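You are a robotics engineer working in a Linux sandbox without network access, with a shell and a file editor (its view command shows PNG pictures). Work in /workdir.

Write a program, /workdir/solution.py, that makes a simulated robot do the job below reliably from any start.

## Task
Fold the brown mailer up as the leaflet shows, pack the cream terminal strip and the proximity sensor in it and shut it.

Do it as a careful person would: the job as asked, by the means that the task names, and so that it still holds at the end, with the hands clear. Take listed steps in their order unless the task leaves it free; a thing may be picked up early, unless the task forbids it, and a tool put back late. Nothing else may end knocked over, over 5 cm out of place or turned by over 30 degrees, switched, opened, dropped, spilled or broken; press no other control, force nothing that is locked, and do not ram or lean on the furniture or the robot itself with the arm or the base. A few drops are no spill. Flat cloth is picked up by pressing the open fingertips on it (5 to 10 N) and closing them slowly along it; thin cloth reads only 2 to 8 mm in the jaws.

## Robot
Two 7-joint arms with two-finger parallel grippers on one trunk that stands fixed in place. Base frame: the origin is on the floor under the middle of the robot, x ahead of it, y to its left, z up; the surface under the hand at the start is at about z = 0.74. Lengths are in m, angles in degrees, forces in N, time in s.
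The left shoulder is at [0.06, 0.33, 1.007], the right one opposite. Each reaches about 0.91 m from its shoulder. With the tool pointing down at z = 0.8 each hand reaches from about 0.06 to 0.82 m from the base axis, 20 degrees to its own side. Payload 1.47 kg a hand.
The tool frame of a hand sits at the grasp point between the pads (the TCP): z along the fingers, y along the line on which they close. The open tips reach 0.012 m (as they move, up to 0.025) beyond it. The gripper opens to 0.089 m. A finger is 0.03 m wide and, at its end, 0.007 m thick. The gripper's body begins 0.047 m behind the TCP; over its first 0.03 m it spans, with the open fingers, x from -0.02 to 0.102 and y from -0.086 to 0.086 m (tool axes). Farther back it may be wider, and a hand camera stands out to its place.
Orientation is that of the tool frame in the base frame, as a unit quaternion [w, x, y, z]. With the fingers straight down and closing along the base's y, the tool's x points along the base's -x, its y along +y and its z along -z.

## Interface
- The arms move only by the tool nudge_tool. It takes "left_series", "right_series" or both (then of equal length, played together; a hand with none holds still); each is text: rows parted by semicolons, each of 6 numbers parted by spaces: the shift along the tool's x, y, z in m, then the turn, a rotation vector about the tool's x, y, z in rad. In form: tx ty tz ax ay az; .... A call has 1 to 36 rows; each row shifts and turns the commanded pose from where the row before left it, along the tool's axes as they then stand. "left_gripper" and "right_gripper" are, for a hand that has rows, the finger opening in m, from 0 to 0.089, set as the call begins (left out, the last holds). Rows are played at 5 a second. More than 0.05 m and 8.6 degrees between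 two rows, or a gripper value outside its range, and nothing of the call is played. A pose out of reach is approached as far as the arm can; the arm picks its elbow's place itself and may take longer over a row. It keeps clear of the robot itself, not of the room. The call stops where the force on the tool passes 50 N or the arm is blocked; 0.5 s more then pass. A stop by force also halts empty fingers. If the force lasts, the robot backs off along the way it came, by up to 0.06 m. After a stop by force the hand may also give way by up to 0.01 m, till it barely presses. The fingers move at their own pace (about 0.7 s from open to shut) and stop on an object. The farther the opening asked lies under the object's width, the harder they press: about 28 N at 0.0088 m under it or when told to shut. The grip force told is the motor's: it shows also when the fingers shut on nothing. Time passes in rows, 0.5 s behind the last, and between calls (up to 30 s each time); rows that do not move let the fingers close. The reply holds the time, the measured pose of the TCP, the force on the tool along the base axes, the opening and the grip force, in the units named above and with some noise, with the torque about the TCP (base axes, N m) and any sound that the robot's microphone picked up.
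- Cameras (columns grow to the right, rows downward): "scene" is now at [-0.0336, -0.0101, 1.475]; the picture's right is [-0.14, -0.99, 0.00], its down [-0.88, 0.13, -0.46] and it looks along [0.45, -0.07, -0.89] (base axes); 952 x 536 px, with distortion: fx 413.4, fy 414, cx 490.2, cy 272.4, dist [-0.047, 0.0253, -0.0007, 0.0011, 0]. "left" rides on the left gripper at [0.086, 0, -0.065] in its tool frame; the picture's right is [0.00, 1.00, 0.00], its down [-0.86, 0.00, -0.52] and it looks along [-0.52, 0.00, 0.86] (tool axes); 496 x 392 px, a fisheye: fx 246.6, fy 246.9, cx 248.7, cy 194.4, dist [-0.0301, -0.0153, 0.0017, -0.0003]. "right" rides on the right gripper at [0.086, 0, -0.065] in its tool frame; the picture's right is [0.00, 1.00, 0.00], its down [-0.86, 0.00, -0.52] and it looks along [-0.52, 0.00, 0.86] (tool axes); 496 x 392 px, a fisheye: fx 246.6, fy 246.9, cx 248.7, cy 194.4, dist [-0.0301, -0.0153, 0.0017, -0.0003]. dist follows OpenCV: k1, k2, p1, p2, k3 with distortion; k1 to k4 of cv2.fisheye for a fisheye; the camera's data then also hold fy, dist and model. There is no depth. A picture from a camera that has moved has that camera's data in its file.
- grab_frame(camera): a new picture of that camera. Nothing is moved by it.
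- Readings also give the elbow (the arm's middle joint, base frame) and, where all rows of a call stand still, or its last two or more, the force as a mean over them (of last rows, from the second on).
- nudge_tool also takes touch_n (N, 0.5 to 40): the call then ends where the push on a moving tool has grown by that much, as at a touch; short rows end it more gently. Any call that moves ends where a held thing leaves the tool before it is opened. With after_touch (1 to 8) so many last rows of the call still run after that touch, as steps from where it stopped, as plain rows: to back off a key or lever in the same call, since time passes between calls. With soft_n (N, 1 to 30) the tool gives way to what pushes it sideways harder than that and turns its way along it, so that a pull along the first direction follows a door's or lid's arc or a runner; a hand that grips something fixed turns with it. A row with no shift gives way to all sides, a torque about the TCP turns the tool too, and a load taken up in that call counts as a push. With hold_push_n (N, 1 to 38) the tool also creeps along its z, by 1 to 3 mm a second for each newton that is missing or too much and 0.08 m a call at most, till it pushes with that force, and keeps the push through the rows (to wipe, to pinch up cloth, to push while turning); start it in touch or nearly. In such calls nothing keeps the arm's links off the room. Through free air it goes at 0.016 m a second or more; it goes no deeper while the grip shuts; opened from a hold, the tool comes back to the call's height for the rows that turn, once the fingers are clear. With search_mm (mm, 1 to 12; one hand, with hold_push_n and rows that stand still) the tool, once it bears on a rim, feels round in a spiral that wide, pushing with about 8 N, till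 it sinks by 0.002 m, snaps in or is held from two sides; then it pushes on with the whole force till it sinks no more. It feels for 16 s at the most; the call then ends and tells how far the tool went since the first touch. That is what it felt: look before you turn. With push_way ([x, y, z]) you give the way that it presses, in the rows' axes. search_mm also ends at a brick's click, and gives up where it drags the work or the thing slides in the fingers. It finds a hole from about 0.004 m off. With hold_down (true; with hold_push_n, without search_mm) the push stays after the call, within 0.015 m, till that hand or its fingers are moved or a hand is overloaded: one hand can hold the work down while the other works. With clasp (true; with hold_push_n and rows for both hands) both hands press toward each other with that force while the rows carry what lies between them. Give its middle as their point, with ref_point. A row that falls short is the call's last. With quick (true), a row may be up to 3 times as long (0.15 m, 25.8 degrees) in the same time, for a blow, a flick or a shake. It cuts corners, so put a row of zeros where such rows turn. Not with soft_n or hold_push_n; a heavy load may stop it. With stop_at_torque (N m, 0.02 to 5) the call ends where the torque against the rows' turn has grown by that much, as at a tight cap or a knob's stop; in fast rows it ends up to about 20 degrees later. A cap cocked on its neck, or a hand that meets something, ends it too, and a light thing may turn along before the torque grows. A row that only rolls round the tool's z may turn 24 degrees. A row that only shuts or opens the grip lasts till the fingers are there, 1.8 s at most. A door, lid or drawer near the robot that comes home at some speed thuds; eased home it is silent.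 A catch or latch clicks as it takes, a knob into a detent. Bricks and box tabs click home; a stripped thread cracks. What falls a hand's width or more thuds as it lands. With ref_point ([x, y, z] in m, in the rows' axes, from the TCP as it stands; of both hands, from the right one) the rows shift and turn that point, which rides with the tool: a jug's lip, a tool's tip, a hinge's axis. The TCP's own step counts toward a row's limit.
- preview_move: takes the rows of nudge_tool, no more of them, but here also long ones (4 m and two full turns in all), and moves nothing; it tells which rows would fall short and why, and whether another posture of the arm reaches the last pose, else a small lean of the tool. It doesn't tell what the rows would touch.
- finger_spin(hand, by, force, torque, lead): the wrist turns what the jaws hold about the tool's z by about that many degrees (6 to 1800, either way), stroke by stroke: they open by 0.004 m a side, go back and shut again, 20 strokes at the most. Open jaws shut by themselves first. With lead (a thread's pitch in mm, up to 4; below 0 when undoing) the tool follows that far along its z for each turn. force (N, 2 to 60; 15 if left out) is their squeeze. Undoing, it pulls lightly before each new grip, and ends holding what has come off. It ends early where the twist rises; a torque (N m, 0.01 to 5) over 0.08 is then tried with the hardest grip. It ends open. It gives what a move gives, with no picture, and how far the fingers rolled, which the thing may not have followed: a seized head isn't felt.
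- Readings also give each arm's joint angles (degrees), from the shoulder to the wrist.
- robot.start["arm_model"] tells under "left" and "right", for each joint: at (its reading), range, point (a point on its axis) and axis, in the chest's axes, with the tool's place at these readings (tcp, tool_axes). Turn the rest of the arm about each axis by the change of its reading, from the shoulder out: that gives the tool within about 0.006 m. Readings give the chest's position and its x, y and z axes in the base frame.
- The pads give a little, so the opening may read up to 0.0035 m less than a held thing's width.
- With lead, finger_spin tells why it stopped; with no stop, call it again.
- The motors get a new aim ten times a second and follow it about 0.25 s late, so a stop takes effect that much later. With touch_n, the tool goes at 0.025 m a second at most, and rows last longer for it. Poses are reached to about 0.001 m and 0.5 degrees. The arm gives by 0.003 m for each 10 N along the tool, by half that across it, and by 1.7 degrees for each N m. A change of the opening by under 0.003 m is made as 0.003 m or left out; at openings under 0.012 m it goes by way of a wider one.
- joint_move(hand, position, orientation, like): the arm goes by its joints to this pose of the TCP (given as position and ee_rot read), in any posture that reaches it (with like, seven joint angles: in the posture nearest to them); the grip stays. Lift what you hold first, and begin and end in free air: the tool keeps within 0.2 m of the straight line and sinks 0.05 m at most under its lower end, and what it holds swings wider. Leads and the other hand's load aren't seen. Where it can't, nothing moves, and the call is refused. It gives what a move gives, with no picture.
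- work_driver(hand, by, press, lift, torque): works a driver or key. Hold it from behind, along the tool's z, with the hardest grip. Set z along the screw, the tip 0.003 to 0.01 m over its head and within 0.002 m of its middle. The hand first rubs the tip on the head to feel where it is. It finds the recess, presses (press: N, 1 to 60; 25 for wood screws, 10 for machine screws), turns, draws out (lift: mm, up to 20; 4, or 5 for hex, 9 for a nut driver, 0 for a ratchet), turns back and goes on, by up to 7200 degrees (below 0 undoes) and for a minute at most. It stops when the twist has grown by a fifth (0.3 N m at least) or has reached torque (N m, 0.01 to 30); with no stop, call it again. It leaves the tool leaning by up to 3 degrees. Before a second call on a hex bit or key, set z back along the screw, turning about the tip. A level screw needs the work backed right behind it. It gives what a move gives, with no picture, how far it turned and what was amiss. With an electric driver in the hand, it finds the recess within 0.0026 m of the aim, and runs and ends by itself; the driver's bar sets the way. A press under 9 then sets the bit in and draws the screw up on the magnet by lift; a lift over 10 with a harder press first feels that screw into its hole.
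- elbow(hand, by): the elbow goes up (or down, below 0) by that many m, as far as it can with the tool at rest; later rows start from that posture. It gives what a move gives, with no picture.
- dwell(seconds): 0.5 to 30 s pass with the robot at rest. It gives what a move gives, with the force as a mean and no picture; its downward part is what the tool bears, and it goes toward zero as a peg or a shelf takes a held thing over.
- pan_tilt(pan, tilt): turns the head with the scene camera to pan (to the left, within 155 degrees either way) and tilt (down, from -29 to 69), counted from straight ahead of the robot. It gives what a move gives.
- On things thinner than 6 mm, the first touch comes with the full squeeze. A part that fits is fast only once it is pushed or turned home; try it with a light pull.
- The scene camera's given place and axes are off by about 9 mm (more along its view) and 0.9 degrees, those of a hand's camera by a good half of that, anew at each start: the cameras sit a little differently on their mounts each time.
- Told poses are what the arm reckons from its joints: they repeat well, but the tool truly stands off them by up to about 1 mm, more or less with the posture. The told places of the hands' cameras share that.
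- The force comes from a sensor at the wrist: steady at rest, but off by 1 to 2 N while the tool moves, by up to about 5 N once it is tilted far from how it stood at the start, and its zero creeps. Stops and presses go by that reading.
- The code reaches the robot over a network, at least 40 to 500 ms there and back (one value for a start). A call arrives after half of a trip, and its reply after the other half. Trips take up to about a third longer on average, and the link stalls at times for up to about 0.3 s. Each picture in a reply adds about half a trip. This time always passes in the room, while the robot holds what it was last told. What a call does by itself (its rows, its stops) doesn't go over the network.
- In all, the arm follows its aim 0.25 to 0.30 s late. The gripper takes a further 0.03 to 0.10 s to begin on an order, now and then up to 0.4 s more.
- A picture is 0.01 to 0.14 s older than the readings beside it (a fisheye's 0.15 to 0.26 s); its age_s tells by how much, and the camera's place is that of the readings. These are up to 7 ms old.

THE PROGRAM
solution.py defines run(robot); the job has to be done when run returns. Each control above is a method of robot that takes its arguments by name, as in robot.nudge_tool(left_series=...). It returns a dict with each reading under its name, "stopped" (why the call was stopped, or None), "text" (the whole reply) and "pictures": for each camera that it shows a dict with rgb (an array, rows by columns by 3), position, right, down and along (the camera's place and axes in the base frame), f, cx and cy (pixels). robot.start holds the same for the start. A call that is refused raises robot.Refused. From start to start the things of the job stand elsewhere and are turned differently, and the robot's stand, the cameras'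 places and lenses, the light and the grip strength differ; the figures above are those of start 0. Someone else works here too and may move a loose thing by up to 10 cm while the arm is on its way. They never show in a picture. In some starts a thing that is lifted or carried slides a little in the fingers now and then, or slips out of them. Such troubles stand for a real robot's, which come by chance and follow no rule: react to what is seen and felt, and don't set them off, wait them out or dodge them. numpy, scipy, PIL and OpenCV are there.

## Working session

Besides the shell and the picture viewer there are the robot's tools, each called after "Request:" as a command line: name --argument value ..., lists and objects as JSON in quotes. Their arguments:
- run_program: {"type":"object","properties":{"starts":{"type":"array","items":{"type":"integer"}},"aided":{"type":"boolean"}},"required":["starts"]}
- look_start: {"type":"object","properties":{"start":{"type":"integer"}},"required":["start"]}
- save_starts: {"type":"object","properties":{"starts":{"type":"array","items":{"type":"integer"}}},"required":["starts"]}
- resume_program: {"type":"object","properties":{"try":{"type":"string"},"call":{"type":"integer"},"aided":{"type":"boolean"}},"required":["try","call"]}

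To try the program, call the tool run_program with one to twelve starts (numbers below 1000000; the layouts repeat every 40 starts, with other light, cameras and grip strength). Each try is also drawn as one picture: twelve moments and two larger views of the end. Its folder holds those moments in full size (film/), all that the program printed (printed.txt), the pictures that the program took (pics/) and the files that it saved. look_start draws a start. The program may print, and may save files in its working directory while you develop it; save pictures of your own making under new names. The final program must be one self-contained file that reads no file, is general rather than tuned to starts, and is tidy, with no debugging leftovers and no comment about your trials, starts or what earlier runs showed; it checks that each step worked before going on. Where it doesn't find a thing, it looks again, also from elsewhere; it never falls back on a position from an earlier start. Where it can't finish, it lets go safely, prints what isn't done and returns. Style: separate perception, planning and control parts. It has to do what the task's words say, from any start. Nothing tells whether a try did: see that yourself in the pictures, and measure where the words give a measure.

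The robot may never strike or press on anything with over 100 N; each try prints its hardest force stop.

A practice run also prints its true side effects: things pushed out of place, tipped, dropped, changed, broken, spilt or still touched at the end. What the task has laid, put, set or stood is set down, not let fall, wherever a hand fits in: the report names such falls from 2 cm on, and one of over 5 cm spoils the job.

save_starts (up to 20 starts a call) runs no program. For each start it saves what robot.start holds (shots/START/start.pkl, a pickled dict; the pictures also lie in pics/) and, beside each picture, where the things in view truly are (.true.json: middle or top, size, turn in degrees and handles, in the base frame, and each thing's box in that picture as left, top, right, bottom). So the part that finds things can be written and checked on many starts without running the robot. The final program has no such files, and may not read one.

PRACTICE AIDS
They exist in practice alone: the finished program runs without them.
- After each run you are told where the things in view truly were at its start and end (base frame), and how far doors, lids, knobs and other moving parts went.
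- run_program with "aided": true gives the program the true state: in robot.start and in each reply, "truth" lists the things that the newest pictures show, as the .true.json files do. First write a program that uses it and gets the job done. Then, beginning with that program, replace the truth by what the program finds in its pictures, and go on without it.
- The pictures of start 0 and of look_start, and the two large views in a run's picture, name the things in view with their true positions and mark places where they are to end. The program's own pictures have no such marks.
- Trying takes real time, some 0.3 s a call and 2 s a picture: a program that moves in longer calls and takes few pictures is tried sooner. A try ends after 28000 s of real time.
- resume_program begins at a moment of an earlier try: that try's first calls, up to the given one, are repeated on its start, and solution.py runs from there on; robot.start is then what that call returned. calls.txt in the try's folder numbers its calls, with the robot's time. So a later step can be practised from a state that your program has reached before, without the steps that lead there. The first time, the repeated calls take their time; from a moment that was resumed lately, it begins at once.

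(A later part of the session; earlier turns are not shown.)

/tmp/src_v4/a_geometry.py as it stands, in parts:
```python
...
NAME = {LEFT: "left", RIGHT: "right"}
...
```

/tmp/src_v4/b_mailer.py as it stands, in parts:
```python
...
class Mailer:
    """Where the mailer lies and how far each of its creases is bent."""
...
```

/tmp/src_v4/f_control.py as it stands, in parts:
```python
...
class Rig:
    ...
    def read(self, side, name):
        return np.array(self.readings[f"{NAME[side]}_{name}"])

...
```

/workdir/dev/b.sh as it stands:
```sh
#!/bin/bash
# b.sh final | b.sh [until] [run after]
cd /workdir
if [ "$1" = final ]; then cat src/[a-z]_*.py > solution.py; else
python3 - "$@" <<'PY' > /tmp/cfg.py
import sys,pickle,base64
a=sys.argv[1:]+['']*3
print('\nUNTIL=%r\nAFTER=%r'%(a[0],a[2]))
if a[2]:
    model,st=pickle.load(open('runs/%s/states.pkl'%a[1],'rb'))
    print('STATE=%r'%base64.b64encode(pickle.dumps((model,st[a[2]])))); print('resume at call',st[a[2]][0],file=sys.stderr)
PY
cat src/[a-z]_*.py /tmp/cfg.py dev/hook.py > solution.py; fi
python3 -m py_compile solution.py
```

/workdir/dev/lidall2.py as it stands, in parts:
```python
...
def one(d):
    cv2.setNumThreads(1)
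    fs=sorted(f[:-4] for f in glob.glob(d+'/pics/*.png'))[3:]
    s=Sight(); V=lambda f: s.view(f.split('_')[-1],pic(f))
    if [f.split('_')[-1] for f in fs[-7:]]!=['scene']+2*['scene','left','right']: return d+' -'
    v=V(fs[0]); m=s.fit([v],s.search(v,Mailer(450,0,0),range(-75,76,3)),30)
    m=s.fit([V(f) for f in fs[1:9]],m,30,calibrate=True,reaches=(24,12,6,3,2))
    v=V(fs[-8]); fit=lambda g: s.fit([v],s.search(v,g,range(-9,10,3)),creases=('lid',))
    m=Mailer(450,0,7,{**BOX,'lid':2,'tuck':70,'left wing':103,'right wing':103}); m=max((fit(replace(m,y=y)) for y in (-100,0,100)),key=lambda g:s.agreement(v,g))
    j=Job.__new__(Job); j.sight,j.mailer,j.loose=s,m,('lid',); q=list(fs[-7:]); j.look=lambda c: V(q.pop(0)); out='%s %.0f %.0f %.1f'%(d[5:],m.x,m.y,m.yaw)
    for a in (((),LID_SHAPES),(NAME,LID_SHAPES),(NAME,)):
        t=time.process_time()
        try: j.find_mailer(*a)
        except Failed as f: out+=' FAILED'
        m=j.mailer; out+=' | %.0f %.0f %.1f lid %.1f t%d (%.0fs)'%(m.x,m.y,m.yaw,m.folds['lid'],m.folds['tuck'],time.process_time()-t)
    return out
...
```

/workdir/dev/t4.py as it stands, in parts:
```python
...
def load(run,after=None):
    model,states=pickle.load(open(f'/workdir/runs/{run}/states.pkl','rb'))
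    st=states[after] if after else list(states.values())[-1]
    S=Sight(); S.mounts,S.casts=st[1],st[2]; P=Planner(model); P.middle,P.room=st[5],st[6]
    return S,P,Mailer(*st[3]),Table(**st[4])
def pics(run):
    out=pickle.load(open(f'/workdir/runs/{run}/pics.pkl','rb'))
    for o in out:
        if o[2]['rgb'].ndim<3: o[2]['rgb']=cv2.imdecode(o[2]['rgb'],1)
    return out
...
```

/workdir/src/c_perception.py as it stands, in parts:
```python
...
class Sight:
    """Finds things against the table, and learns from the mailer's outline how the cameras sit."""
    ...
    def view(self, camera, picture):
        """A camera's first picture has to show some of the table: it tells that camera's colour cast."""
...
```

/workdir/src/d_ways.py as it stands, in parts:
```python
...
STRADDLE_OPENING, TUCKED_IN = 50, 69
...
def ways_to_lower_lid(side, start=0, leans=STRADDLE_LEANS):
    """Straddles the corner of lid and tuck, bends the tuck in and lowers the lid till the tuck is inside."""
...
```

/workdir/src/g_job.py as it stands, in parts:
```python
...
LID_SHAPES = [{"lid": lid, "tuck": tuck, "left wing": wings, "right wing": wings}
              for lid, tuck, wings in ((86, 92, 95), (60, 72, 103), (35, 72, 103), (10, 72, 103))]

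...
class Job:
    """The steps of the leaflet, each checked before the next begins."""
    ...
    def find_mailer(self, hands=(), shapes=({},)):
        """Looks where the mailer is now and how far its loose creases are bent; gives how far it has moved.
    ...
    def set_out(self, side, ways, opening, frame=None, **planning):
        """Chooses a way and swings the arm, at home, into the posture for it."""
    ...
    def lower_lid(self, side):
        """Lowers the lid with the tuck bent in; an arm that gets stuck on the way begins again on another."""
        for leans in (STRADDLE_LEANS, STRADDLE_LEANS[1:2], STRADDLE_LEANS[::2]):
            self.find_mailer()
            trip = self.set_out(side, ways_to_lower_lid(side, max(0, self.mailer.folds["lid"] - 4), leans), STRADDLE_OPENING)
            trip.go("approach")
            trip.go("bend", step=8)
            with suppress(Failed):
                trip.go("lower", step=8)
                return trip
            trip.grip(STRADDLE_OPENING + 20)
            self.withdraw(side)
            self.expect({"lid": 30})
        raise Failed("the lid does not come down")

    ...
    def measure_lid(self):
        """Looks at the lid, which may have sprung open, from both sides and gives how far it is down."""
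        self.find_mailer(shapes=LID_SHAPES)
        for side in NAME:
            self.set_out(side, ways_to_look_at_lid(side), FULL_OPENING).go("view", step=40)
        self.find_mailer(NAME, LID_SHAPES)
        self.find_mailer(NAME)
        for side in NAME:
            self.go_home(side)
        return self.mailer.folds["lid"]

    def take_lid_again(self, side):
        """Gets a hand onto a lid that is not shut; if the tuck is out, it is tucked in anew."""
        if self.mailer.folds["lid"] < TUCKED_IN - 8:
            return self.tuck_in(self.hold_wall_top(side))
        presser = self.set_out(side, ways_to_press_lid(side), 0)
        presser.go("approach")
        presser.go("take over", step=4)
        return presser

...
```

```bash
cd /workdir; cut -c1-180 runs/085_start303/log.txt | grep -v "look  \|swing\|set_out\|go_home\|PLAN\|view"
```

```text
== shut ()
336    FIND 447.3 106.9 10.9 moved 1.4 err(1.3 -0.1 -0.1) ag 1.00 cpu 0.3 lid=-0 T(446 107 z0 y11.0 t0) F=90 B=90 lo=90 ro=90 lt=84 rt=88 li=95 ri=92 lw=104 rw=104 tuck=72 strip(44
339   843s lower_lid/approach         l nudg p[ 48.6  25.6 198.4] o49.6 f[ 0.6  0.3 -0.5] T(446 107 z0 y11.0 t0) 
340   845s lower_lid/bend             l nudg p[ 39.3  25.3 181.5] o50.0 f[0.2 0.5 0.4] T(446 107 z0 y11.0 t0) tuck=80 
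341   852s lower_lid/lower            l nudg p[-55.2  25.4  92.8] o50.0 f[-1.2  0.3  1.2] T(446 107 z0 y11.0 t0) B=91 lid=62 tuck=88 
342   852s tuck_in                    r nudg p[-33.1 -87.3  77.8] o0.0 f[0.3 0.3 0.4] T(446 107 z0 y11.0 t0) 
343   855s tuck_in/approach           r nudg p[ -4.6 -51.1 130.9] o0.0 f[0.3 0.  0.6] T(447 107 z0 y11.0 t0) 
344   859s tuck_in/take over          r nudg p[-33.8 -50.9  88.7] o0.0 f[0.4 0.2 2.4] T(446 106 z0 y9.0 t0) lid=76 tuck=72 sensor(459 83 z15 y9 t0) 
345   861s let_go                     l nudg p[-57.   25.   93.7] o61.5 f[ 0.1  0.3 -0.4] T(446 106 z0 y9.0 t0) 
346   863s let_go/leave               l nudg p[-104.8   45.4  170.7] o61.5 f[ 0.4  0.2 -0.7] T(446 106 z0 y9.0 t0) 
348   870s shut/press                 r nudg p[-37.4 -51.1  72.5] o0.0 f[0.2 0.1 3.3] T(445 106 z0 y9.0 t0) F=91 lid=86 tuck=52 STOP stopped in row 15 (right hand): the force on th
349   882s shut                       r dwel p[-37.4 -51.1  72.5] o0.0 f[0.4 0.  3.3] T(445 106 z0 y9.0 t0) 
350   884s let_go/leave               r nudg p[-38.4 -49.1 116.2] o0.0 f[ 0.6 -0.4  0.9] T(445 106 z0 y9.0 t0) lid=63 tuck=58 
352    FIND 442.7 105.3 8.9 moved 8.9 err(-2.3 -0.7 -0.1) ag 1.00 cpu 1.4 lid=86 T(445 106 z0 y9.0 t0)
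364    FIND 443.0 104.5 8.7 moved 1.4 err(-2.0 -1.5 -0.3) ag 1.00 cpu 2.1 lid=49 T(445 106 z0 y9.0 t0)
369    FIND 443.0 104.6 8.7 moved 0.2 err(-2.0 -1.4 -0.3) ag 1.00 cpu 0.5 lid=49 T(445 106 z0 y9.0 t0)
374   921s approach                   r nudg p[-30.8 -87.7 129.9] o0.0 f[0.4 0.  0.5] T(445 106 z0 y9.0 t0) 
375    FIND 442.5 104.8 8.9 moved 1.1 err(-2.5 -1.2 -0.1) ag 1.00 cpu 0.3 lid=49 T(445 106 z0 y9.0 t0)
376   923s approach/approach          r nudg p[-31.3 -87.3  82. ] o0.0 f[0.6 0.  0.3] T(445 106 z0 y9.0 t0) 
377   925s hold_down/touch            r nudg p[-30.8 -87.4  69.7] o0.0 f[0.6 0.4 1.2] T(445 107 z0 y9.0 t0) STOP stopped in row 8 (right hand): the force on the tool changed
378   927s hold_down                  r nudg p[-31.  -86.5  68.5] o0.0 f[-2.8 -0.5 11. ] T(445 107 z0 y9.0 t0) 
379    FIND 442.7 105.2 9.0 moved 0.7 err(-2.3 -1.8 0.0) ag 1.00 cpu 0.3 lid=53 T(445 107 z0 y9.0 t0)
380    FIND 442.8 105.2 8.9 moved 0.2 err(-2.2 -1.8 -0.1) ag 1.00 cpu 0.3 lid=53 T(445 107 z0 y9.0 t0)
383   937s lower_lid/approach         l nudg p[-50.  25. 145.] o49.6 f[ 0.3  0.5 -0.3] T(445 107 z0 y9.0 t0) 
384   941s lower_lid/bend             l nudg p[-19.4  24.5 104.4] o50.0 f[-1.7 -0.   0.8] T(446 107 z0 y9.0 t0) lid=57 tuck=104 
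385   943s lower_lid/lower            l nudg p[-28.6  24.6  82.3] o50.3 f[-3.8  1.2  4.3] T(447 107 z0 y9.0 t0) lid=71 
386   944s tuck_in                    r nudg p[-32.3 -87.7  77.2] o0.0 f[0.5 0.  0.5] T(450 107 z0 y8.0 t0) 
387   947s tuck_in/approach           r nudg p[ -6.1 -51.  130.4] o0.0 f[0.9 0.3 0.5] T(450 107 z0 y8.0 t0) 
388   950s tuck_in/take over          r nudg p[-33.6 -51.3  89.4] o0.0 f[3.2 0.4 3.6] T(450 107 z0 y8.0 t0) F=90 lid=78 tuck=100 
389   951s let_go                     l nudg p[-28.2  23.9  83.2] o62.4 f[ 0.8 -0.3  1.2] T(450 107 z0 y8.0 t0) lid=80 tuck=98 
390   953s let_go/leave               l nudg p[-77.   45.  156.9] o62.1 f[ 0.1  0.2 -0.4] T(450 107 z0 y8.0 t0) 
392   960s shut/press                 r nudg p[-39.1 -50.6  67. ] o0.0 f[0.7 0.3 3.5] T(449 107 z0 y8.0 t0) lid=92 tuck=88 STOP stopped in row 19 (right hand): the force on the too
393   973s shut                       r dwel p[-39.1 -50.6  67.1] o0.0 f[0.4 0.2 3.7] T(449 107 z0 y8.0 t0) 
394   974s let_go/leave               r nudg p[-38.1 -50.3 116.7] o0.0 f[0.5 0.2 0.7] T(449 107 z0 y8.0 t0) 
396    FIND 449.6 106.7 8.0 moved 8.8 err(0.6 -0.3 0.0) ag 1.00 cpu 1.4 lid=61 T(449 107 z0 y8.0 t0)
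407    FIND 449.8 106.0 8.0 moved 0.9 err(0.8 -1.0 -0.0) ag 1.00 cpu 1.9 lid=88 T(449 107 z0 y8.0 t0)
412    FIND 449.8 105.9 7.9 moved 0.1 err(0.8 -1.1 -0.1) ag 1.00 cpu 0.4 lid=90 T(449 107 z0 y8.0 t0)
== done shut call 414 T(449 107 z0 y8.0 t0) F=90 B=91 lo=90 ro=90 lt=84 rt=88 li=95 ri=92 lid=91 lw=103 rw=103 tuck=88
```

```bash
cd /workdir; python3 - <<'E'
def sub(f,a,b):
    s=open(f).read(); assert s.count(a)==1,(f,a,s.count(a)); open(f,'w').write(s.replace(a,b))
sub('src/g_job.py','''            trip = self.set_out(side, ways_to_lower_lid(side, max(0, self.mailer.folds["lid"] - 4), leans), STRADDLE_OPENING)
''','''            start = np.clip(self.mailer.folds["lid"] - 4, 0, 52)
            trip = self.set_out(side, ways_to_lower_lid(side, start, leans), STRADDLE_OPENING)
''')
sub('src/g_job.py','''if self.mailer.folds["lid"] < TUCKED_IN - 8:''','''if self.mailer.folds["lid"] < TUCKED_IN + 5:''')
sub('src/g_job.py','''        self.find_mailer(shapes=LID_SHAPES)
''','''        self.loose = ("lid", "tuck")
        self.find_mailer(shapes=LID_SHAPES)
''')
sub('dev/lidall2.py',"s,m,('lid',); q","s,m,('lid','tuck'); q")
E
cat > dev/lid3.py <<'E'
exec(open('/workdir/dev/lidchk.py').read().split("if __name__")[0])
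model,st=pickle.load(open('runs/080_start303/states.pkl','rb')); n,mounts,casts,m,*_=st['fold_flaps']
for run in sys.argv[1:]:
    P=pickle.load(open(f'runs/{run}/pics.pkl','rb'))
    idx=[i for i,p in enumerate(P) if p[1]=='left'][::2]
    for i in idx:
        s=Sight(); s.mounts,s.casts=dict(mounts),casts; q=P[i-2:i+5]; T=q[2][3]
        def look(c):
            p=q.pop(0); d=dict(p[2]); d['rgb']=cv2.imdecode(d['rgb'],1); return s.view(p[1],d)
        j=Job.__new__(Job); j.sight,j.mailer,j.loose,j.look=s,Mailer(*q[0][4]),('lid','tuck'),look
        out='%s true lid %.0f tuck %.0f'%(run,T['brown mailer lid']['now'],T['brown mailer tuck flap']['now'])
        for a in (((),LID_SHAPES),(NAME,LID_SHAPES),(NAME,)):
            j.find_mailer(*a); m=j.mailer; out+=' | %.0f %.0f %.1f lid %.1f t%d'%(m.x,m.y,m.yaw,m.folds['lid'],m.folds['tuck'])
        print(out)
E
export OMP_NUM_THREADS=1 OPENBLAS_NUM_THREADS=1; python3 dev/lid3.py 084_start303 085_start303;  python3 dev/lidall2.py 078 075 072 073 | cut -d'|' -f1,4
```

```text
084_start303 true lid 34 tuck 72 | 462 148 5.8 lid 36.1 t70 | 459 147 5.3 lid 34.9 t73 | 459 147 5.3 lid 34.9 t73
084_start303 true lid 92 tuck 88 | 451 149 8.5 lid 87.1 t92 | 453 149 8.6 lid 88.0 t92 | 453 149 8.6 lid 89.6 t92
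085_start303 true lid 54 tuck 58 | 443 105 9.0 lid 86.2 t92 | 443 104 8.8 lid 54.9 t59 | 443 105 8.8 lid 54.9 t59
085_start303 true lid 91 tuck 88 | 450 107 8.0 lid 87.8 t92 | 450 106 8.0 lid 87.8 t92 | 450 106 8.0 lid 89.5 t92
runs/072_start235 -
runs/073_start235 -
075_start241 446 -58 0.7 | 438 -58 1.2 lid 90.2 t92 (0s)
075_start242 414 17 11.7 | 408 15 11.4 lid 89.8 t92 (0s)
075_start244 510 1 8.2 | 502 -1 7.8 lid 89.5 t80 (0s)
075_start247 453 -100 6.6 | 447 -102 7.0 lid 89.9 t92 (0s)
075_start248 431 -77 0.1 | 424 -77 0.2 lid 90.0 t92 (0s)
075_start249 427 -142 3.3 | 418 -148 -0.8 lid 91.7 t92 (0s)
075_start250 472 14 11.4 | 465 12 12.4 lid 90.1 t92 (0s)
075_start252 471 -26 7.1 | 464 -25 7.1 lid 92.3 t92 (0s)
075_start253 477 -61 2.2 | 471 -59 2.2 lid 92.6 t92 (0s)
075_start255 421 58 9.1 | 416 57 8.6 lid 91.7 t92 (0s)
075_start257 436 -87 5.9 | 433 -89 6.2 lid 91.4 t92 (0s)
075_start261 447 -86 2.3 | 440 -87 1.8 lid 88.5 t82 (0s)
078_start264 476 -29 8.2 | 465 -32 6.8 lid 88.4 t82 (0s)
078_start267 427 -13 4.0 | 421 -14 3.8 lid 92.6 t92 (0s)
078_start269 517 0 8.2 | 508 -1 8.3 lid 89.7 t92 (0s)
078_start275 426 76 9.5 | 420 74 9.3 lid 89.2 t84 (0s)
078_start276 456 -32 8.0 | 450 -32 7.6 lid 91.5 t92 (0s)
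078_start278 461 -16 5.6 | 455 -16 5.6 lid 89.1 t83 (0s)
078_start285 442 -46 3.3 | 437 -46 3.9 lid 92.1 t92 (0s)
078_start286 432 20 6.1 | 428 20 5.7 lid 90.1 t92 (0s)
078_start291 416 61 8.2 | 411 59 8.9 lid 89.9 t92 (0s)
runs/078_start296 -
078_start300 428 -44 5.9 | 421 -45 6.5 lid 90.5 t92 (0s)
078_start303 449 108 13.4 | 440 145 13.2 lid 37.6 t73 (0s)
```

```bash
cd /workdir; python3 - <<'E'
def sub(f,a,b):
    s=open(f).read(); assert s.count(a)==1,(f,a,s.count(a)); open(f,'w').write(s.replace(a,b))
sub('src/g_job.py','''        self.loose = ("lid", "tuck")
''','')
sub('src/g_job.py','((86, 92, 95), (60, 72, 103), (35, 72, 103), (10, 72, 103))','((86, 92, 95), (60, 72, 103), (55, 55, 103), (35, 72, 103), (10, 72, 103))')
sub('dev/lidall2.py',"s,m,('lid','tuck'); q","s,m,('lid',); q")
sub('dev/lid3.py',"('lid','tuck')","('lid',)")
E
export OMP_NUM_THREADS=1 OPENBLAS_NUM_THREADS=1; python3 dev/lid3.py 084_start303 085_start303;  python3 dev/lidall2.py 078 075 071 070 | cut -d'|' -f1,4 | sed 's/ .*|//' | awk '{printf "%s %s %s; ",$1,$6,$7}'
```

```text
084_start303 true lid 34 tuck 72 | 462 148 5.8 lid 36.2 t72 | 459 147 5.3 lid 35.1 t72 | 459 147 5.3 lid 35.1 t72
084_start303 true lid 92 tuck 88 | 451 149 8.5 lid 87.1 t92 | 453 149 8.6 lid 88.0 t92 | 453 149 8.6 lid 89.6 t92
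085_start303 true lid 54 tuck 58 | 443 105 9.0 lid 86.2 t92 | 443 105 8.5 lid 56.2 t55 | 443 105 8.5 lid 56.2 t55
085_start303 true lid 91 tuck 88 | 450 107 8.0 lid 87.8 t92 | 450 106 8.0 lid 87.8 t92 | 450 106 8.0 lid 89.5 t92
runs/070_start235  ; runs/071_start235  ; 075_start241 90.2 t92; 075_start242 89.9 t92; 075_start244 89.9 t92; 075_start247 89.9 t92; 075_start248 90.1 t92; 075_start249 91.7 t92; 075_start250 90.1 t92; 075_start252 92.2 t92; 075_start253 90.5 t92; 075_start255 91.7 t92; 075_start257 91.4 t92; 075_start261 92.0 t92; 078_start264 92.4 t92; 078_start267 92.8 t92; 078_start269 89.7 t92; 078_start275 90.1 t92; 078_start276 91.6 t92; 078_start278 89.9 t92; 078_start285 91.9 t92; 078_start286 90.1 t92; 078_start291 89.8 t92; runs/078_start296  ; 078_start300 90.5 t92; 078_start303 37.6 t72; 
```

```bash
cd /workdir; dev/b.sh final; cp solution.py dev/final_v5.py; python3 -m pyflakes solution.py 2>/dev/null; awk 'length>130' solution.py | wc -l; diff dev/final_v4.py dev/final_v5.py | grep -c '^[<>]'; ls runs | sed 's/.*start//' | sort -n | uniq | tail -8 | tr '\n' ' '; cat dev/v3.py
```

```text
0
94
276 278 285 286 291 296 300 303 import sys,glob,cv2,numpy as np
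tiles=[]
for d in sorted(glob.glob(f'runs/{sys.argv[1]}_start*'),key=lambda d:int(d.split('start')[1])):
    hands=sorted(f for f in glob.glob(d+'/pics/*.png') if 'scene' not in f)
    a=cv2.imread(hands[-5])[20:300,108:388]; b=cv2.imread(hands[-1]); b=cv2.resize(b[30:330,98:398],(280,280))
    t=np.hstack([a,b]); t=(255*(t/255)**.7).astype(np.uint8); t=cv2.resize(t,None,fx=.9,fy=.9,interpolation=cv2.INTER_AREA)
    cv2.putText(t,d.split('start')[1],(5,20),0,.7,(0,255,255),2); tiles.append(t)
while len(tiles)%3: tiles.append(tiles[0]*0)
cv2.imwrite('/tmp/v.png',np.vstack([np.hstack(tiles[i:i+3]) for i in range(0,len(tiles),3)]))
```

Request:
run_program --starts '[336,343,331,335,321,324,327,330,338,345,349,352]'

```text
start 336: the program ran to its end; ended at 1010 s after 375 calls; force stops 0; side effects: none; picture: runs/086_start336/film.png
truly, at the start (base frame, m): brown mailer middle [0.595, 0.032, 0.741], turned -72.0 degrees; cream terminal strip middle [0.627, 0.361, 0.748], turned 45.0 degrees; brown mailer inside top [0.599, 0.033, 0.743], turned -72.0 degrees; proximity sensor middle [0.624, -0.271, 0.752], turned -71.0 degrees; brown mailer right front ear middle [0.549, -0.105, 0.741], turned to -0.0 degrees (shut 90.0, open 0.0); brown mailer left front ear middle [0.477, 0.113, 0.741], turned to -0.0 degrees (shut 90.0, open 0.0); brown mailer left inner wall middle [0.534, 0.216, 0.741], turned to 0.0 degrees (shut 90.0, open 0.0); brown mailer left wall top middle [0.545, 0.183, 0.741], turned to 0.0 degrees (shut 90.0, open 0.0); brown mailer left outer wall middle [0.556, 0.15, 0.741], turned to -0.0 degrees (shut 90.0, open 0.0); brown mailer right inner wall middle [0.657, -0.153, 0.741], turned to 0.0 degrees (shut 90.0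, open 0.0); brown mailer right wall top middle [0.646, -0.12, 0.741], turned to 0.0 degrees (shut 90.0, open 0.0); brown mailer right outer wall middle [0.635, -0.087, 0.741], turned to -0.0 degrees (shut 90.0, open 0.0); brown mailer front wall middle [0.512, 0.004, 0.741], turned to 0.0 degrees (shut 90.0, open 0.0); brown mailer left back ear middle [0.641, 0.168, 0.741], turned to 0.0 degrees (shut 90.0, open 0.0); brown mailer right back ear middle [0.714, -0.05, 0.741], turned to 0.0 degrees (shut 90.0, open 0.0); yellow cloth middle [0.766, -0.38, 0.757], its own corners [[0.867, -0.354, 0.748], [0.846, -0.435, 0.741], [0.714, -0.415, 0.741], [0.717, -0.279, 0.741]], 29% lying open
truly, at the end (base frame, m): brown mailer left wall top middle [0.493, 0.085, 0.805], turned to 85.8 degrees (shut 90.0, open 0.0); brown mailer right wall top middle [0.52, -0.093, 0.805], turned to 86.1 degrees (shut 90.0, open 0.0); brown mailer left outer wall middle [0.492, 0.089, 0.773], turned to 89.6 degrees (shut 90.0, open 0.0); brown mailer left inner wall middle [0.493, 0.082, 0.774], turned to 93.5 degrees (shut 90.0, open 0.0); brown mailer right outer wall middle [0.521, -0.096, 0.773], turned to 89.6 degrees (shut 90.0, open 0.0); brown mailer right inner wall middle [0.519, -0.089, 0.774], turned to 93.2 degrees (shut 90.0, open 0.0); brown mailer lid middle [0.507, -0.004, 0.802], turned to 91.5 degrees (shut 90.0, open 0.0); brown mailer front wall middle [0.45, -0.012, 0.773], turned to 89.4 degrees (shut 90.0, open 0.0)
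truly, parts that move: brown mailer right front ear turns from 90 (shut) to 0 (open) degrees: -0 at the start, -13 to 144.3 on the way, 89.5 at the end; brown mailer left front ear turns from 90 (shut) to 0 (open) degrees: -0 at the start, -13 to 149.3 on the way, 89.5 at the end; brown mailer left inner wall turns from 90 (shut) to 0 (open) degrees: 0 at the start, 0 to 110.6 on the way, 93.5 at the end; brown mailer left wall top turns from 90 (shut) to 0 (open) degrees: 0 at the start, 0 to 99.3 on the way, 85.8 at the end; brown mailer left outer wall turns from 90 (shut) to 0 (open) degrees: -0 at the start, -0 to 90.4 on the way, 89.6 at the end; brown mailer right inner wall turns from 90 (shut) to 0 (open) degrees: 0 at the start, 0 to 109.2 on the way, 93.2 at the end; brown mailer right wall top turns from 90 (shut) to 0 (open) degrees: 0 at the start, 0 to 99.6 on the way, 86.1 at the end; brown mailer right outer wall turns from 90 (shut) to 0 (open) degrees: -0 at the start, -0 to 90.4 on the way, 89.6 at the end
The mailer is folded, packed and shut.

start 343: the program ran to its end; ended at 930 s after 377 calls; force stops 0; side effects: none; picture: runs/086_start343/film.png
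truly, at the start (base frame, m): brown mailer middle [0.381, 0.003, 0.741], turned -93.0 degrees; cream terminal strip middle [0.362, 0.389, 0.748], turned -164.0 degrees; brown mailer inside top [0.385, 0.003, 0.743], turned -93.0 degrees; proximity sensor middle [0.364, -0.311, 0.752], turned -115.0 degrees; brown mailer right lid wing middle [0.551, -0.109, 0.741], turned to 0.0 degrees (shut 90.0, open 0.0); brown mailer right back ear middle [0.463, -0.115, 0.741], turned to 0.0 degrees (shut 90.0, open 0.0); brown mailer lid middle [0.555, -0.004, 0.741], turned to -0.0 degrees (shut 90.0, open 0.0); brown mailer tuck flap middle [0.638, -0.008, 0.741], turned to -0.0 degrees (shut 90.0, open 0.0); brown mailer right inner wall middle [0.372, -0.191, 0.741], turned to 0.0 degrees (shut 90.0, open 0.0); brown mailer right wall top middle [0.374, -0.156, 0.741], turned to 0.0 degrees (shut 90.0, open 0.0); brown mailer right outer wall middle [0.376, -0.121, 0.741], turned to -0.0 degrees (shut 90.0, open 0.0); brown mailer back wall middle [0.469, 0.0, 0.741], turned to -0.0 degrees (shut 90.0, open 0.0); yellow cloth middle [0.516, -0.429, 0.757], its own corners [[0.617, -0.404, 0.748], [0.596, -0.484, 0.741], [0.464, -0.465, 0.741], [0.467, -0.329, 0.741]], 29% lying open; brown mailer left inner wall middle [0.39, 0.197, 0.741], turned to 0.0 degrees (shut 90.0, open 0.0); brown mailer left wall top middle [0.388, 0.163, 0.741], turned to 0.0 degrees (shut 90.0, open 0.0); mailer leaflet middle [0.796, 0.031, 0.873], turned -84.0 degrees
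truly, at the end (base frame, m): grey t-shirt middle [0.557, 0.517, 0.784], its own corners (two of the hem, then the upper outer ends) [[0.565, 0.423, 0.744], [0.538, 0.528, 0.742], [0.686, 0.437, 0.752], [0.497, 0.448, 0.741]], the middle of its top edge [0.589, 0.628, 0.744], 12% lying open; brown mailer left wall top middle [0.41, 0.193, 0.805], turned to 85.8 degrees (shut 90.0, open 0.0); yellow cloth middle [0.516, -0.429, 0.757], its own corners [[0.617, -0.404, 0.748], [0.596, -0.484, 0.741], [0.464, -0.465, 0.741], [0.467, -0.329, 0.741]], 29% lying open; brown mailer right wall top middle [0.454, 0.018, 0.805], turned to 83.3 degrees (shut 90.0, open 0.0); brown mailer left outer wall middle [0.409, 0.196, 0.773], turned to 89.6 degrees (shut 90.0, open 0.0); brown mailer left inner wall middle [0.411, 0.19, 0.774], turned to 93.6 degrees (shut 90.0, open 0.0); brown mailer left lid wing middle [0.414, 0.18, 0.78], turned to 103.2 degrees (shut 90.0, open 0.0); brown mailer right outer wall middle [0.455, 0.015, 0.773], turned to 89.6 degrees (shut 90.0, open 0.0); brown mailer right inner wall middle [0.453, 0.022, 0.774], turned to 96.0 degrees (shut 90.0, open 0.0); brown mailer lid middle [0.432, 0.106, 0.802], turned to 91.5 degrees (shut 90.0, open 0.0); folded grey t-shirt middle [0.403, 0.781, 0.769], turned -89.0 degrees
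truly, parts that move: brown mailer right lid wing turns from 90 (shut) to 0 (open) degrees: 0 at the start, 0 to 172 on the way, 103.2 at the end; brown mailer right back ear turns from 90 (shut) to 0 (open) degrees: 0 at the start, -5.2 to 134 on the way, 89.5 at the end; brown mailer lid turns from 90 (shut) to 0 (open) degrees: -0 at the start, -1.5 to 91.5 on the way, 91.5 at the end; brown mailer tuck flap turns from 90 (shut) to 0 (open) degrees: -0 at the start, -1.5 to 121.7 on the way, 88.1 at the end; brown mailer right inner wall turns from 90 (shut) to 0 (open) degrees: 0 at the start, 0 to 108.1 on the way, 96 at the end; brown mailer right wall top turns from 90 (shut) to 0 (open) degrees: 0 at the start, 0 to 99 on the way, 83.3 at the end; brown mailer right outer wall turns from 90 (shut) to 0 (open) degrees: -0 at the start, -0 to 90.4 on the way, 89.6 at the end; brown mailer back wall turns from 90 (shut) to 0 (open) degrees: -0 at the start, -0 to 138.2 on the way, 90.9 at the end
The mailer is folded, packed and shut.

start 331: the program ran to its end; ended at 1060 s after 455 calls; force stops 0; side effects: none; picture: runs/086_start331/film.png
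truly, at the start (base frame, m): brown mailer middle [0.305, 0.019, 0.741], turned -95.0 degrees; cream terminal strip middle [0.341, 0.329, 0.748], turned 51.0 degrees; brown mailer inside top [0.309, 0.018, 0.743], turned -95.0 degrees; proximity sensor middle [0.355, -0.285, 0.752], turned -76.0 degrees; brown mailer right lid wing middle [0.47, -0.101, 0.741], turned to 0.0 degrees (shut 90.0, open 0.0); brown mailer left lid wing middle [0.489, 0.109, 0.741], turned to 0.0 degrees (shut 90.0, open 0.0); brown mailer left back ear middle [0.402, 0.126, 0.741], turned to 0.0 degrees (shut 90.0, open 0.0); brown mailer right back ear middle [0.382, -0.103, 0.741], turned to 0.0 degrees (shut 90.0, open 0.0); brown mailer left inner wall middle [0.322, 0.212, 0.741], turned to 0.0 degrees (shut 90.0, open 0.0); brown mailer left wall top middle [0.319, 0.178, 0.741], turned to 0.0 degrees (shut 90.0, open 0.0); brown mailer lid middle [0.479, 0.004, 0.741], turned to -0.0 degrees (shut 90.0, open 0.0); brown mailer left outer wall middle [0.316, 0.143, 0.741], turned to -0.0 degrees (shut 90.0, open 0.0); brown mailer back wall middle [0.393, 0.011, 0.741], turned to -0.0 degrees (shut 90.0, open 0.0); brown mailer right outer wall middle [0.295, -0.106, 0.741], turned to -0.0 degrees (shut 90.0, open 0.0); brown mailer tuck flap middle [0.562, -0.003, 0.741], turned to -0.0 degrees (shut 90.0, open 0.0); brown mailer right wall top middle [0.292, -0.14, 0.741], turned to 0.0 degrees (shut 90.0, open 0.0)
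truly, at the end (base frame, m): grey t-shirt middle [0.557, 0.517, 0.784], its own corners (two of the hem, then the upper outer ends) [[0.566, 0.423, 0.744], [0.538, 0.527, 0.742], [0.686, 0.436, 0.752], [0.498, 0.448, 0.741]], the middle of its top edge [0.59, 0.627, 0.744], 12% lying open; yellow cloth middle [0.516, -0.43, 0.757], its own corners [[0.617, -0.404, 0.748], [0.596, -0.485, 0.741], [0.464, -0.465, 0.741], [0.467, -0.329, 0.741]], 29% lying open; brown mailer right wall top middle [0.433, -0.035, 0.805], turned to 83.6 degrees (shut 90.0, open 0.0); brown mailer left wall top middle [0.392, 0.141, 0.805], turned to 87.0 degrees (shut 90.0, open 0.0); brown mailer right outer wall middle [0.434, -0.038, 0.773], turned to 89.6 degrees (shut 90.0, open 0.0); brown mailer left outer wall middle [0.392, 0.144, 0.773], turned to 89.6 degrees (shut 90.0, open 0.0); brown mailer right inner wall middle [0.433, -0.031, 0.774], turned to 95.7 degrees (shut 90.0, open 0.0); brown mailer left inner wall middle [0.393, 0.137, 0.774], turned to 92.3 degrees (shut 90.0, open 0.0); brown mailer left lid wing middle [0.396, 0.128, 0.78], turned to 103.2 degrees (shut 90.0, open 0.0); brown mailer lid middle [0.413, 0.053, 0.802], turned to 91.4 degrees (shut 90.0, open 0.0); brown mailer front wall middle [0.358, 0.04, 0.773], turned to 89.4 degrees (shut 90.0, open 0.0); brown mailer back wall middle [0.467, 0.066, 0.773], turned to 91.0 degrees (shut 90.0, open 0.0)
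truly, parts that move: brown mailer right lid wing turns from 90 (shut) to 0 (open) degrees: 0 at the start, 0 to 172 on the way, 103.2 at the end; brown mailer left lid wing turns from 90 (shut) to 0 (open) degrees: 0 at the start, -6 to 172 on the way, 103.2 at the end; brown mailer left back ear turns from 90 (shut) to 0 (open) degrees: 0 at the start, -5.4 to 133.7 on the way, 89.5 at the end; brown mailer right back ear turns from 90 (shut) to 0 (open) degrees: 0 at the start, -5.4 to 131.9 on the way, 89.5 at the end; brown mailer left inner wall turns from 90 (shut) to 0 (open) degrees: 0 at the start, 0 to 109.6 on the way, 92.3 at the end; brown mailer left wall top turns from 90 (shut) to 0 (open) degrees: 0 at the start, 0 to 98.9 on the way, 87 at the end; brown mailer lid turns from 90 (shut) to 0 (open) degrees: -0 at the start, -1.5 to 91.4 on the way, 91.4 at the end; brown mailer left outer wall turns from 90 (shut) to 0 (open) degrees: -0 at the start, -0 to 90.4 on the way, 89.6 at the end
The mailer is folded, packed and shut.

start 335: the program ran to its end; ended at 977 s after 372 calls; force stops 0; side effects: none; picture: runs/086_start335/film.png
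truly, at the start (base frame, m): brown mailer middle [0.362, 0.035, 0.741], turned -80.0 degrees; cream terminal strip middle [0.374, 0.348, 0.748], turned 113.0 degrees; brown mailer inside top [0.366, 0.035, 0.743], turned -80.0 degrees; proximity sensor middle [0.343, -0.301, 0.752], turned -99.0 degrees; brown mailer left lid wing middle [0.517, 0.168, 0.741], turned to 0.0 degrees (shut 90.0, open 0.0); brown mailer left back ear middle [0.428, 0.163, 0.741], turned to 0.0 degrees (shut 90.0, open 0.0); brown mailer left inner wall middle [0.33, 0.226, 0.741], turned to 0.0 degrees (shut 90.0, open 0.0); brown mailer right inner wall middle [0.394, -0.157, 0.741], turned to 0.0 degrees (shut 90.0, open 0.0); brown mailer right wall top middle [0.389, -0.123, 0.741], turned to 0.0 degrees (shut 90.0, open 0.0); brown mailer left wall top middle [0.335, 0.192, 0.741], turned to 0.0 degrees (shut 90.0, open 0.0); brown mailer right outer wall middle [0.383, -0.089, 0.741], turned to -0.0 degrees (shut 90.0, open 0.0); brown mailer right back ear middle [0.467, -0.064, 0.741], turned to 0.0 degrees (shut 90.0, open 0.0); grey t-shirt middle [0.557, 0.517, 0.784], its own corners (two of the hem, then the upper outer ends) [[0.565, 0.423, 0.744], [0.538, 0.528, 0.742], [0.686, 0.437, 0.752], [0.497, 0.448, 0.741]], the middle of its top edge [0.589, 0.628, 0.744], 12% lying open; brown mailer left outer wall middle [0.341, 0.158, 0.741], turned to -0.0 degrees (shut 90.0, open 0.0); brown mailer right front ear middle [0.296, -0.093, 0.741], turned to -0.0 degrees (shut 90.0, open 0.0); brown mailer right lid wing middle [0.552, -0.04, 0.741], turned to 0.0 degrees (shut 90.0, open 0.0)
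truly, at the end (base frame, m): grey t-shirt middle [0.557, 0.517, 0.784], its own corners (two of the hem, then the upper outer ends) [[0.565, 0.423, 0.744], [0.538, 0.528, 0.742], [0.686, 0.437, 0.752], [0.497, 0.448, 0.741]], the middle of its top edge [0.589, 0.628, 0.744], 12% lying open; yellow cloth middle [0.516, -0.429, 0.757], its own corners [[0.617, -0.404, 0.748], [0.596, -0.484, 0.741], [0.464, -0.465, 0.741], [0.467, -0.329, 0.741]], 29% lying open; brown mailer left wall top middle [0.395, 0.145, 0.805], turned to 85.5 degrees (shut 90.0, open 0.0); brown mailer right wall top middle [0.429, -0.032, 0.805], turned to 85.7 degrees (shut 90.0, open 0.0); brown mailer left outer wall middle [0.394, 0.149, 0.773], turned to 89.6 degrees (shut 90.0, open 0.0); brown mailer right outer wall middle [0.429, -0.035, 0.773], turned to 89.6 degrees (shut 90.0, open 0.0); brown mailer left inner wall middle [0.395, 0.142, 0.774], turned to 93.8 degrees (shut 90.0, open 0.0); brown mailer right inner wall middle [0.428, -0.028, 0.774], turned to 93.6 degrees (shut 90.0, open 0.0); brown mailer lid middle [0.412, 0.057, 0.802], turned to 91.4 degrees (shut 90.0, open 0.0); brown mailer back wall middle [0.467, 0.067, 0.773], turned to 91.0 degrees (shut 90.0, open 0.0); brown mailer front wall middle [0.356, 0.046, 0.773], turned to 89.3 degrees (shut 90.0, open 0.0)
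truly, parts that move: brown mailer left lid wing turns from 90 (shut) to 0 (open) degrees: 0 at the start, -6.5 to 172 on the way, 103.2 at the end; brown mailer left back ear turns from 90 (shut) to 0 (open) degrees: 0 at the start, -5.1 to 140.7 on the way, 89.5 at the end; brown mailer left inner wall turns from 90 (shut) to 0 (open) degrees: 0 at the start, 0 to 109.6 on the way, 93.8 at the end; brown mailer right inner wall turns from 90 (shut) to 0 (open) degrees: 0 at the start, 0 to 109.2 on the way, 93.6 at the end; brown mailer right wall top turns from 90 (shut) to 0 (open) degrees: 0 at the start, 0 to 98.9 on the way, 85.7 at the end; brown mailer left wall top turns from 90 (shut) to 0 (open) degrees: 0 at the start, 0 to 99.4 on the way, 85.5 at the end; brown mailer right outer wall turns from 90 (shut) to 0 (open) degrees: -0 at the start, -0 to 90.4 on the way, 89.6 at the end; brown mailer right back ear turns from 90 (shut) to 0 (open) degrees: 0 at the start, -5.1 to 136 on the way, 89.5 at the end
The mailer is folded, packed and shut.

start 321: the program ran to its end; ended at 924 s after 373 calls; force stops 0; side effects: none; picture: runs/086_start321/film.png
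truly, at the start (base frame, m): brown mailer middle [0.361, -0.122, 0.741], turned -111.0 degrees; cream terminal strip middle [0.343, 0.205, 0.748], turned 163.0 degrees; brown mailer inside top [0.365, -0.124, 0.743], turned -111.0 degrees; proximity sensor middle [0.346, -0.423, 0.752], turned -68.0 degrees; brown mailer right lid wing middle [0.488, -0.282, 0.741], turned to 0.0 degrees (shut 90.0, open 0.0); brown mailer right back ear middle [0.402, -0.26, 0.741], turned to 0.0 degrees (shut 90.0, open 0.0); yellow cloth middle [0.516, -0.58, 0.757], its own corners [[0.617, -0.554, 0.748], [0.596, -0.635, 0.741], [0.464, -0.615, 0.741], [0.467, -0.479, 0.741]], 29% lying open; brown mailer right inner wall middle [0.293, -0.304, 0.741], turned to 0.0 degrees (shut 90.0, open 0.0); brown mailer left wall top middle [0.417, 0.027, 0.741], turned to 0.0 degrees (shut 90.0, open 0.0); brown mailer left inner wall middle [0.43, 0.059, 0.741], turned to 0.0 degrees (shut 90.0, open 0.0); brown mailer left outer wall middle [0.405, -0.005, 0.741], turned to -0.0 degrees (shut 90.0, open 0.0); brown mailer right wall top middle [0.305, -0.272, 0.741], turned to 0.0 degrees (shut 90.0, open 0.0); brown mailer left front ear middle [0.321, 0.016, 0.741], turned to -0.0 degrees (shut 90.0, open 0.0); brown mailer right outer wall middle [0.317, -0.239, 0.741], turned to -0.0 degrees (shut 90.0, open 0.0); brown mailer lid middle [0.524, -0.184, 0.741], turned to -0.0 degrees (shut 90.0, open 0.0); brown mailer tuck flap middle [0.602, -0.213, 0.741], turned to -0.0 degrees (shut 90.0, open 0.0)
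truly, at the end (base frame, m): grey t-shirt middle [0.557, 0.367, 0.784], its own corners (two of the hem, then the upper outer ends) [[0.566, 0.273, 0.744], [0.538, 0.377, 0.742], [0.686, 0.286, 0.752], [0.498, 0.298, 0.741]], the middle of its top edge [0.59, 0.477, 0.744], 12% lying open; brown mailer right wall top middle [0.433, -0.151, 0.805], turned to 89.1 degrees (shut 90.0, open 0.0); yellow cloth middle [0.516, -0.58, 0.757], its own corners [[0.617, -0.554, 0.748], [0.596, -0.635, 0.741], [0.464, -0.615, 0.741], [0.467, -0.479, 0.741]], 29% lying open; brown mailer left wall top middle [0.433, 0.029, 0.805], turned to 86.7 degrees (shut 90.0, open 0.0); brown mailer right outer wall middle [0.433, -0.155, 0.773], turned to 89.6 degrees (shut 90.0, open 0.0); brown mailer left outer wall middle [0.433, 0.033, 0.773], turned to 89.6 degrees (shut 90.0, open 0.0); brown mailer right inner wall middle [0.433, -0.147, 0.774], turned to 90.3 degrees (shut 90.0, open 0.0); brown mailer left inner wall middle [0.433, 0.025, 0.774], turned to 92.6 degrees (shut 90.0, open 0.0); brown mailer lid middle [0.433, -0.061, 0.802], turned to 91.4 degrees (shut 90.0, open 0.0); folded grey t-shirt middle [0.404, 0.631, 0.769], turned -89.0 degrees
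truly, parts that move: brown mailer right lid wing turns from 90 (shut) to 0 (open) degrees: 0 at the start, -5.9 to 172 on the way, 103.2 at the end; brown mailer right back ear turns from 90 (shut) to 0 (open) degrees: 0 at the start, -4.5 to 134.5 on the way, 89.5 at the end; brown mailer right inner wall turns from 90 (shut) to 0 (open) degrees: 0 at the start, 0 to 107.7 on the way, 90.3 at the end; brown mailer left wall top turns from 90 (shut) to 0 (open) degrees: 0 at the start, 0 to 98.3 on the way, 86.7 at the end; brown mailer left inner wall turns from 90 (shut) to 0 (open) degrees: 0 at the start, 0 to 108.8 on the way, 92.6 at the end; brown mailer left outer wall turns from 90 (shut) to 0 (open) degrees: -0 at the start, -0 to 90.4 on the way, 89.6 at the end; brown mailer right wall top turns from 90 (shut) to 0 (open) degrees: 0 at the start, 0 to 99.6 on the way, 89.1 at the end; brown mailer left front ear turns from 90 (shut) to 0 (open) degrees: -0 at the start, -12.5 to 137.6 on the way, 89.5 at the end
The mailer is folded, packed and shut.

start 324: the program ran to its end; ended at 967 s after 391 calls; force stops 0; side effects: none; picture: runs/086_start324/film.png
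truly, at the start (base frame, m): brown mailer middle [0.568, -0.058, 0.741], turned -89.0 degrees; cream terminal strip middle [0.608, 0.336, 0.748], turned -148.0 degrees; brown mailer inside top [0.572, -0.058, 0.743], turned -89.0 degrees; proximity sensor middle [0.62, -0.351, 0.752], turned -97.0 degrees; brown mailer right front ear middle [0.485, -0.175, 0.741], turned to -0.0 degrees (shut 90.0, open 0.0); brown mailer right outer wall middle [0.571, -0.183, 0.741], turned to -0.0 degrees (shut 90.0, open 0.0); brown mailer right wall top middle [0.572, -0.218, 0.741], turned to 0.0 degrees (shut 90.0, open 0.0); brown mailer front wall middle [0.481, -0.061, 0.741], turned to 0.0 degrees (shut 90.0, open 0.0); brown mailer right inner wall middle [0.573, -0.253, 0.741], turned to 0.0 degrees (shut 90.0, open 0.0); brown mailer right back ear middle [0.658, -0.171, 0.741], turned to 0.0 degrees (shut 90.0, open 0.0); brown mailer left front ear middle [0.479, 0.054, 0.741], turned to -0.0 degrees (shut 90.0, open 0.0); brown mailer left inner wall middle [0.564, 0.136, 0.741], turned to 0.0 degrees (shut 90.0, open 0.0); brown mailer back wall middle [0.656, -0.056, 0.741], turned to -0.0 degrees (shut 90.0, open 0.0); brown mailer left wall top middle [0.564, 0.101, 0.741], turned to 0.0 degrees (shut 90.0, open 0.0); brown mailer left outer wall middle [0.565, 0.067, 0.741], turned to -0.0 degrees (shut 90.0, open 0.0); brown mailer right lid wing middle [0.746, -0.159, 0.741], turned to 0.0 degrees (shut 90.0, open 0.0)
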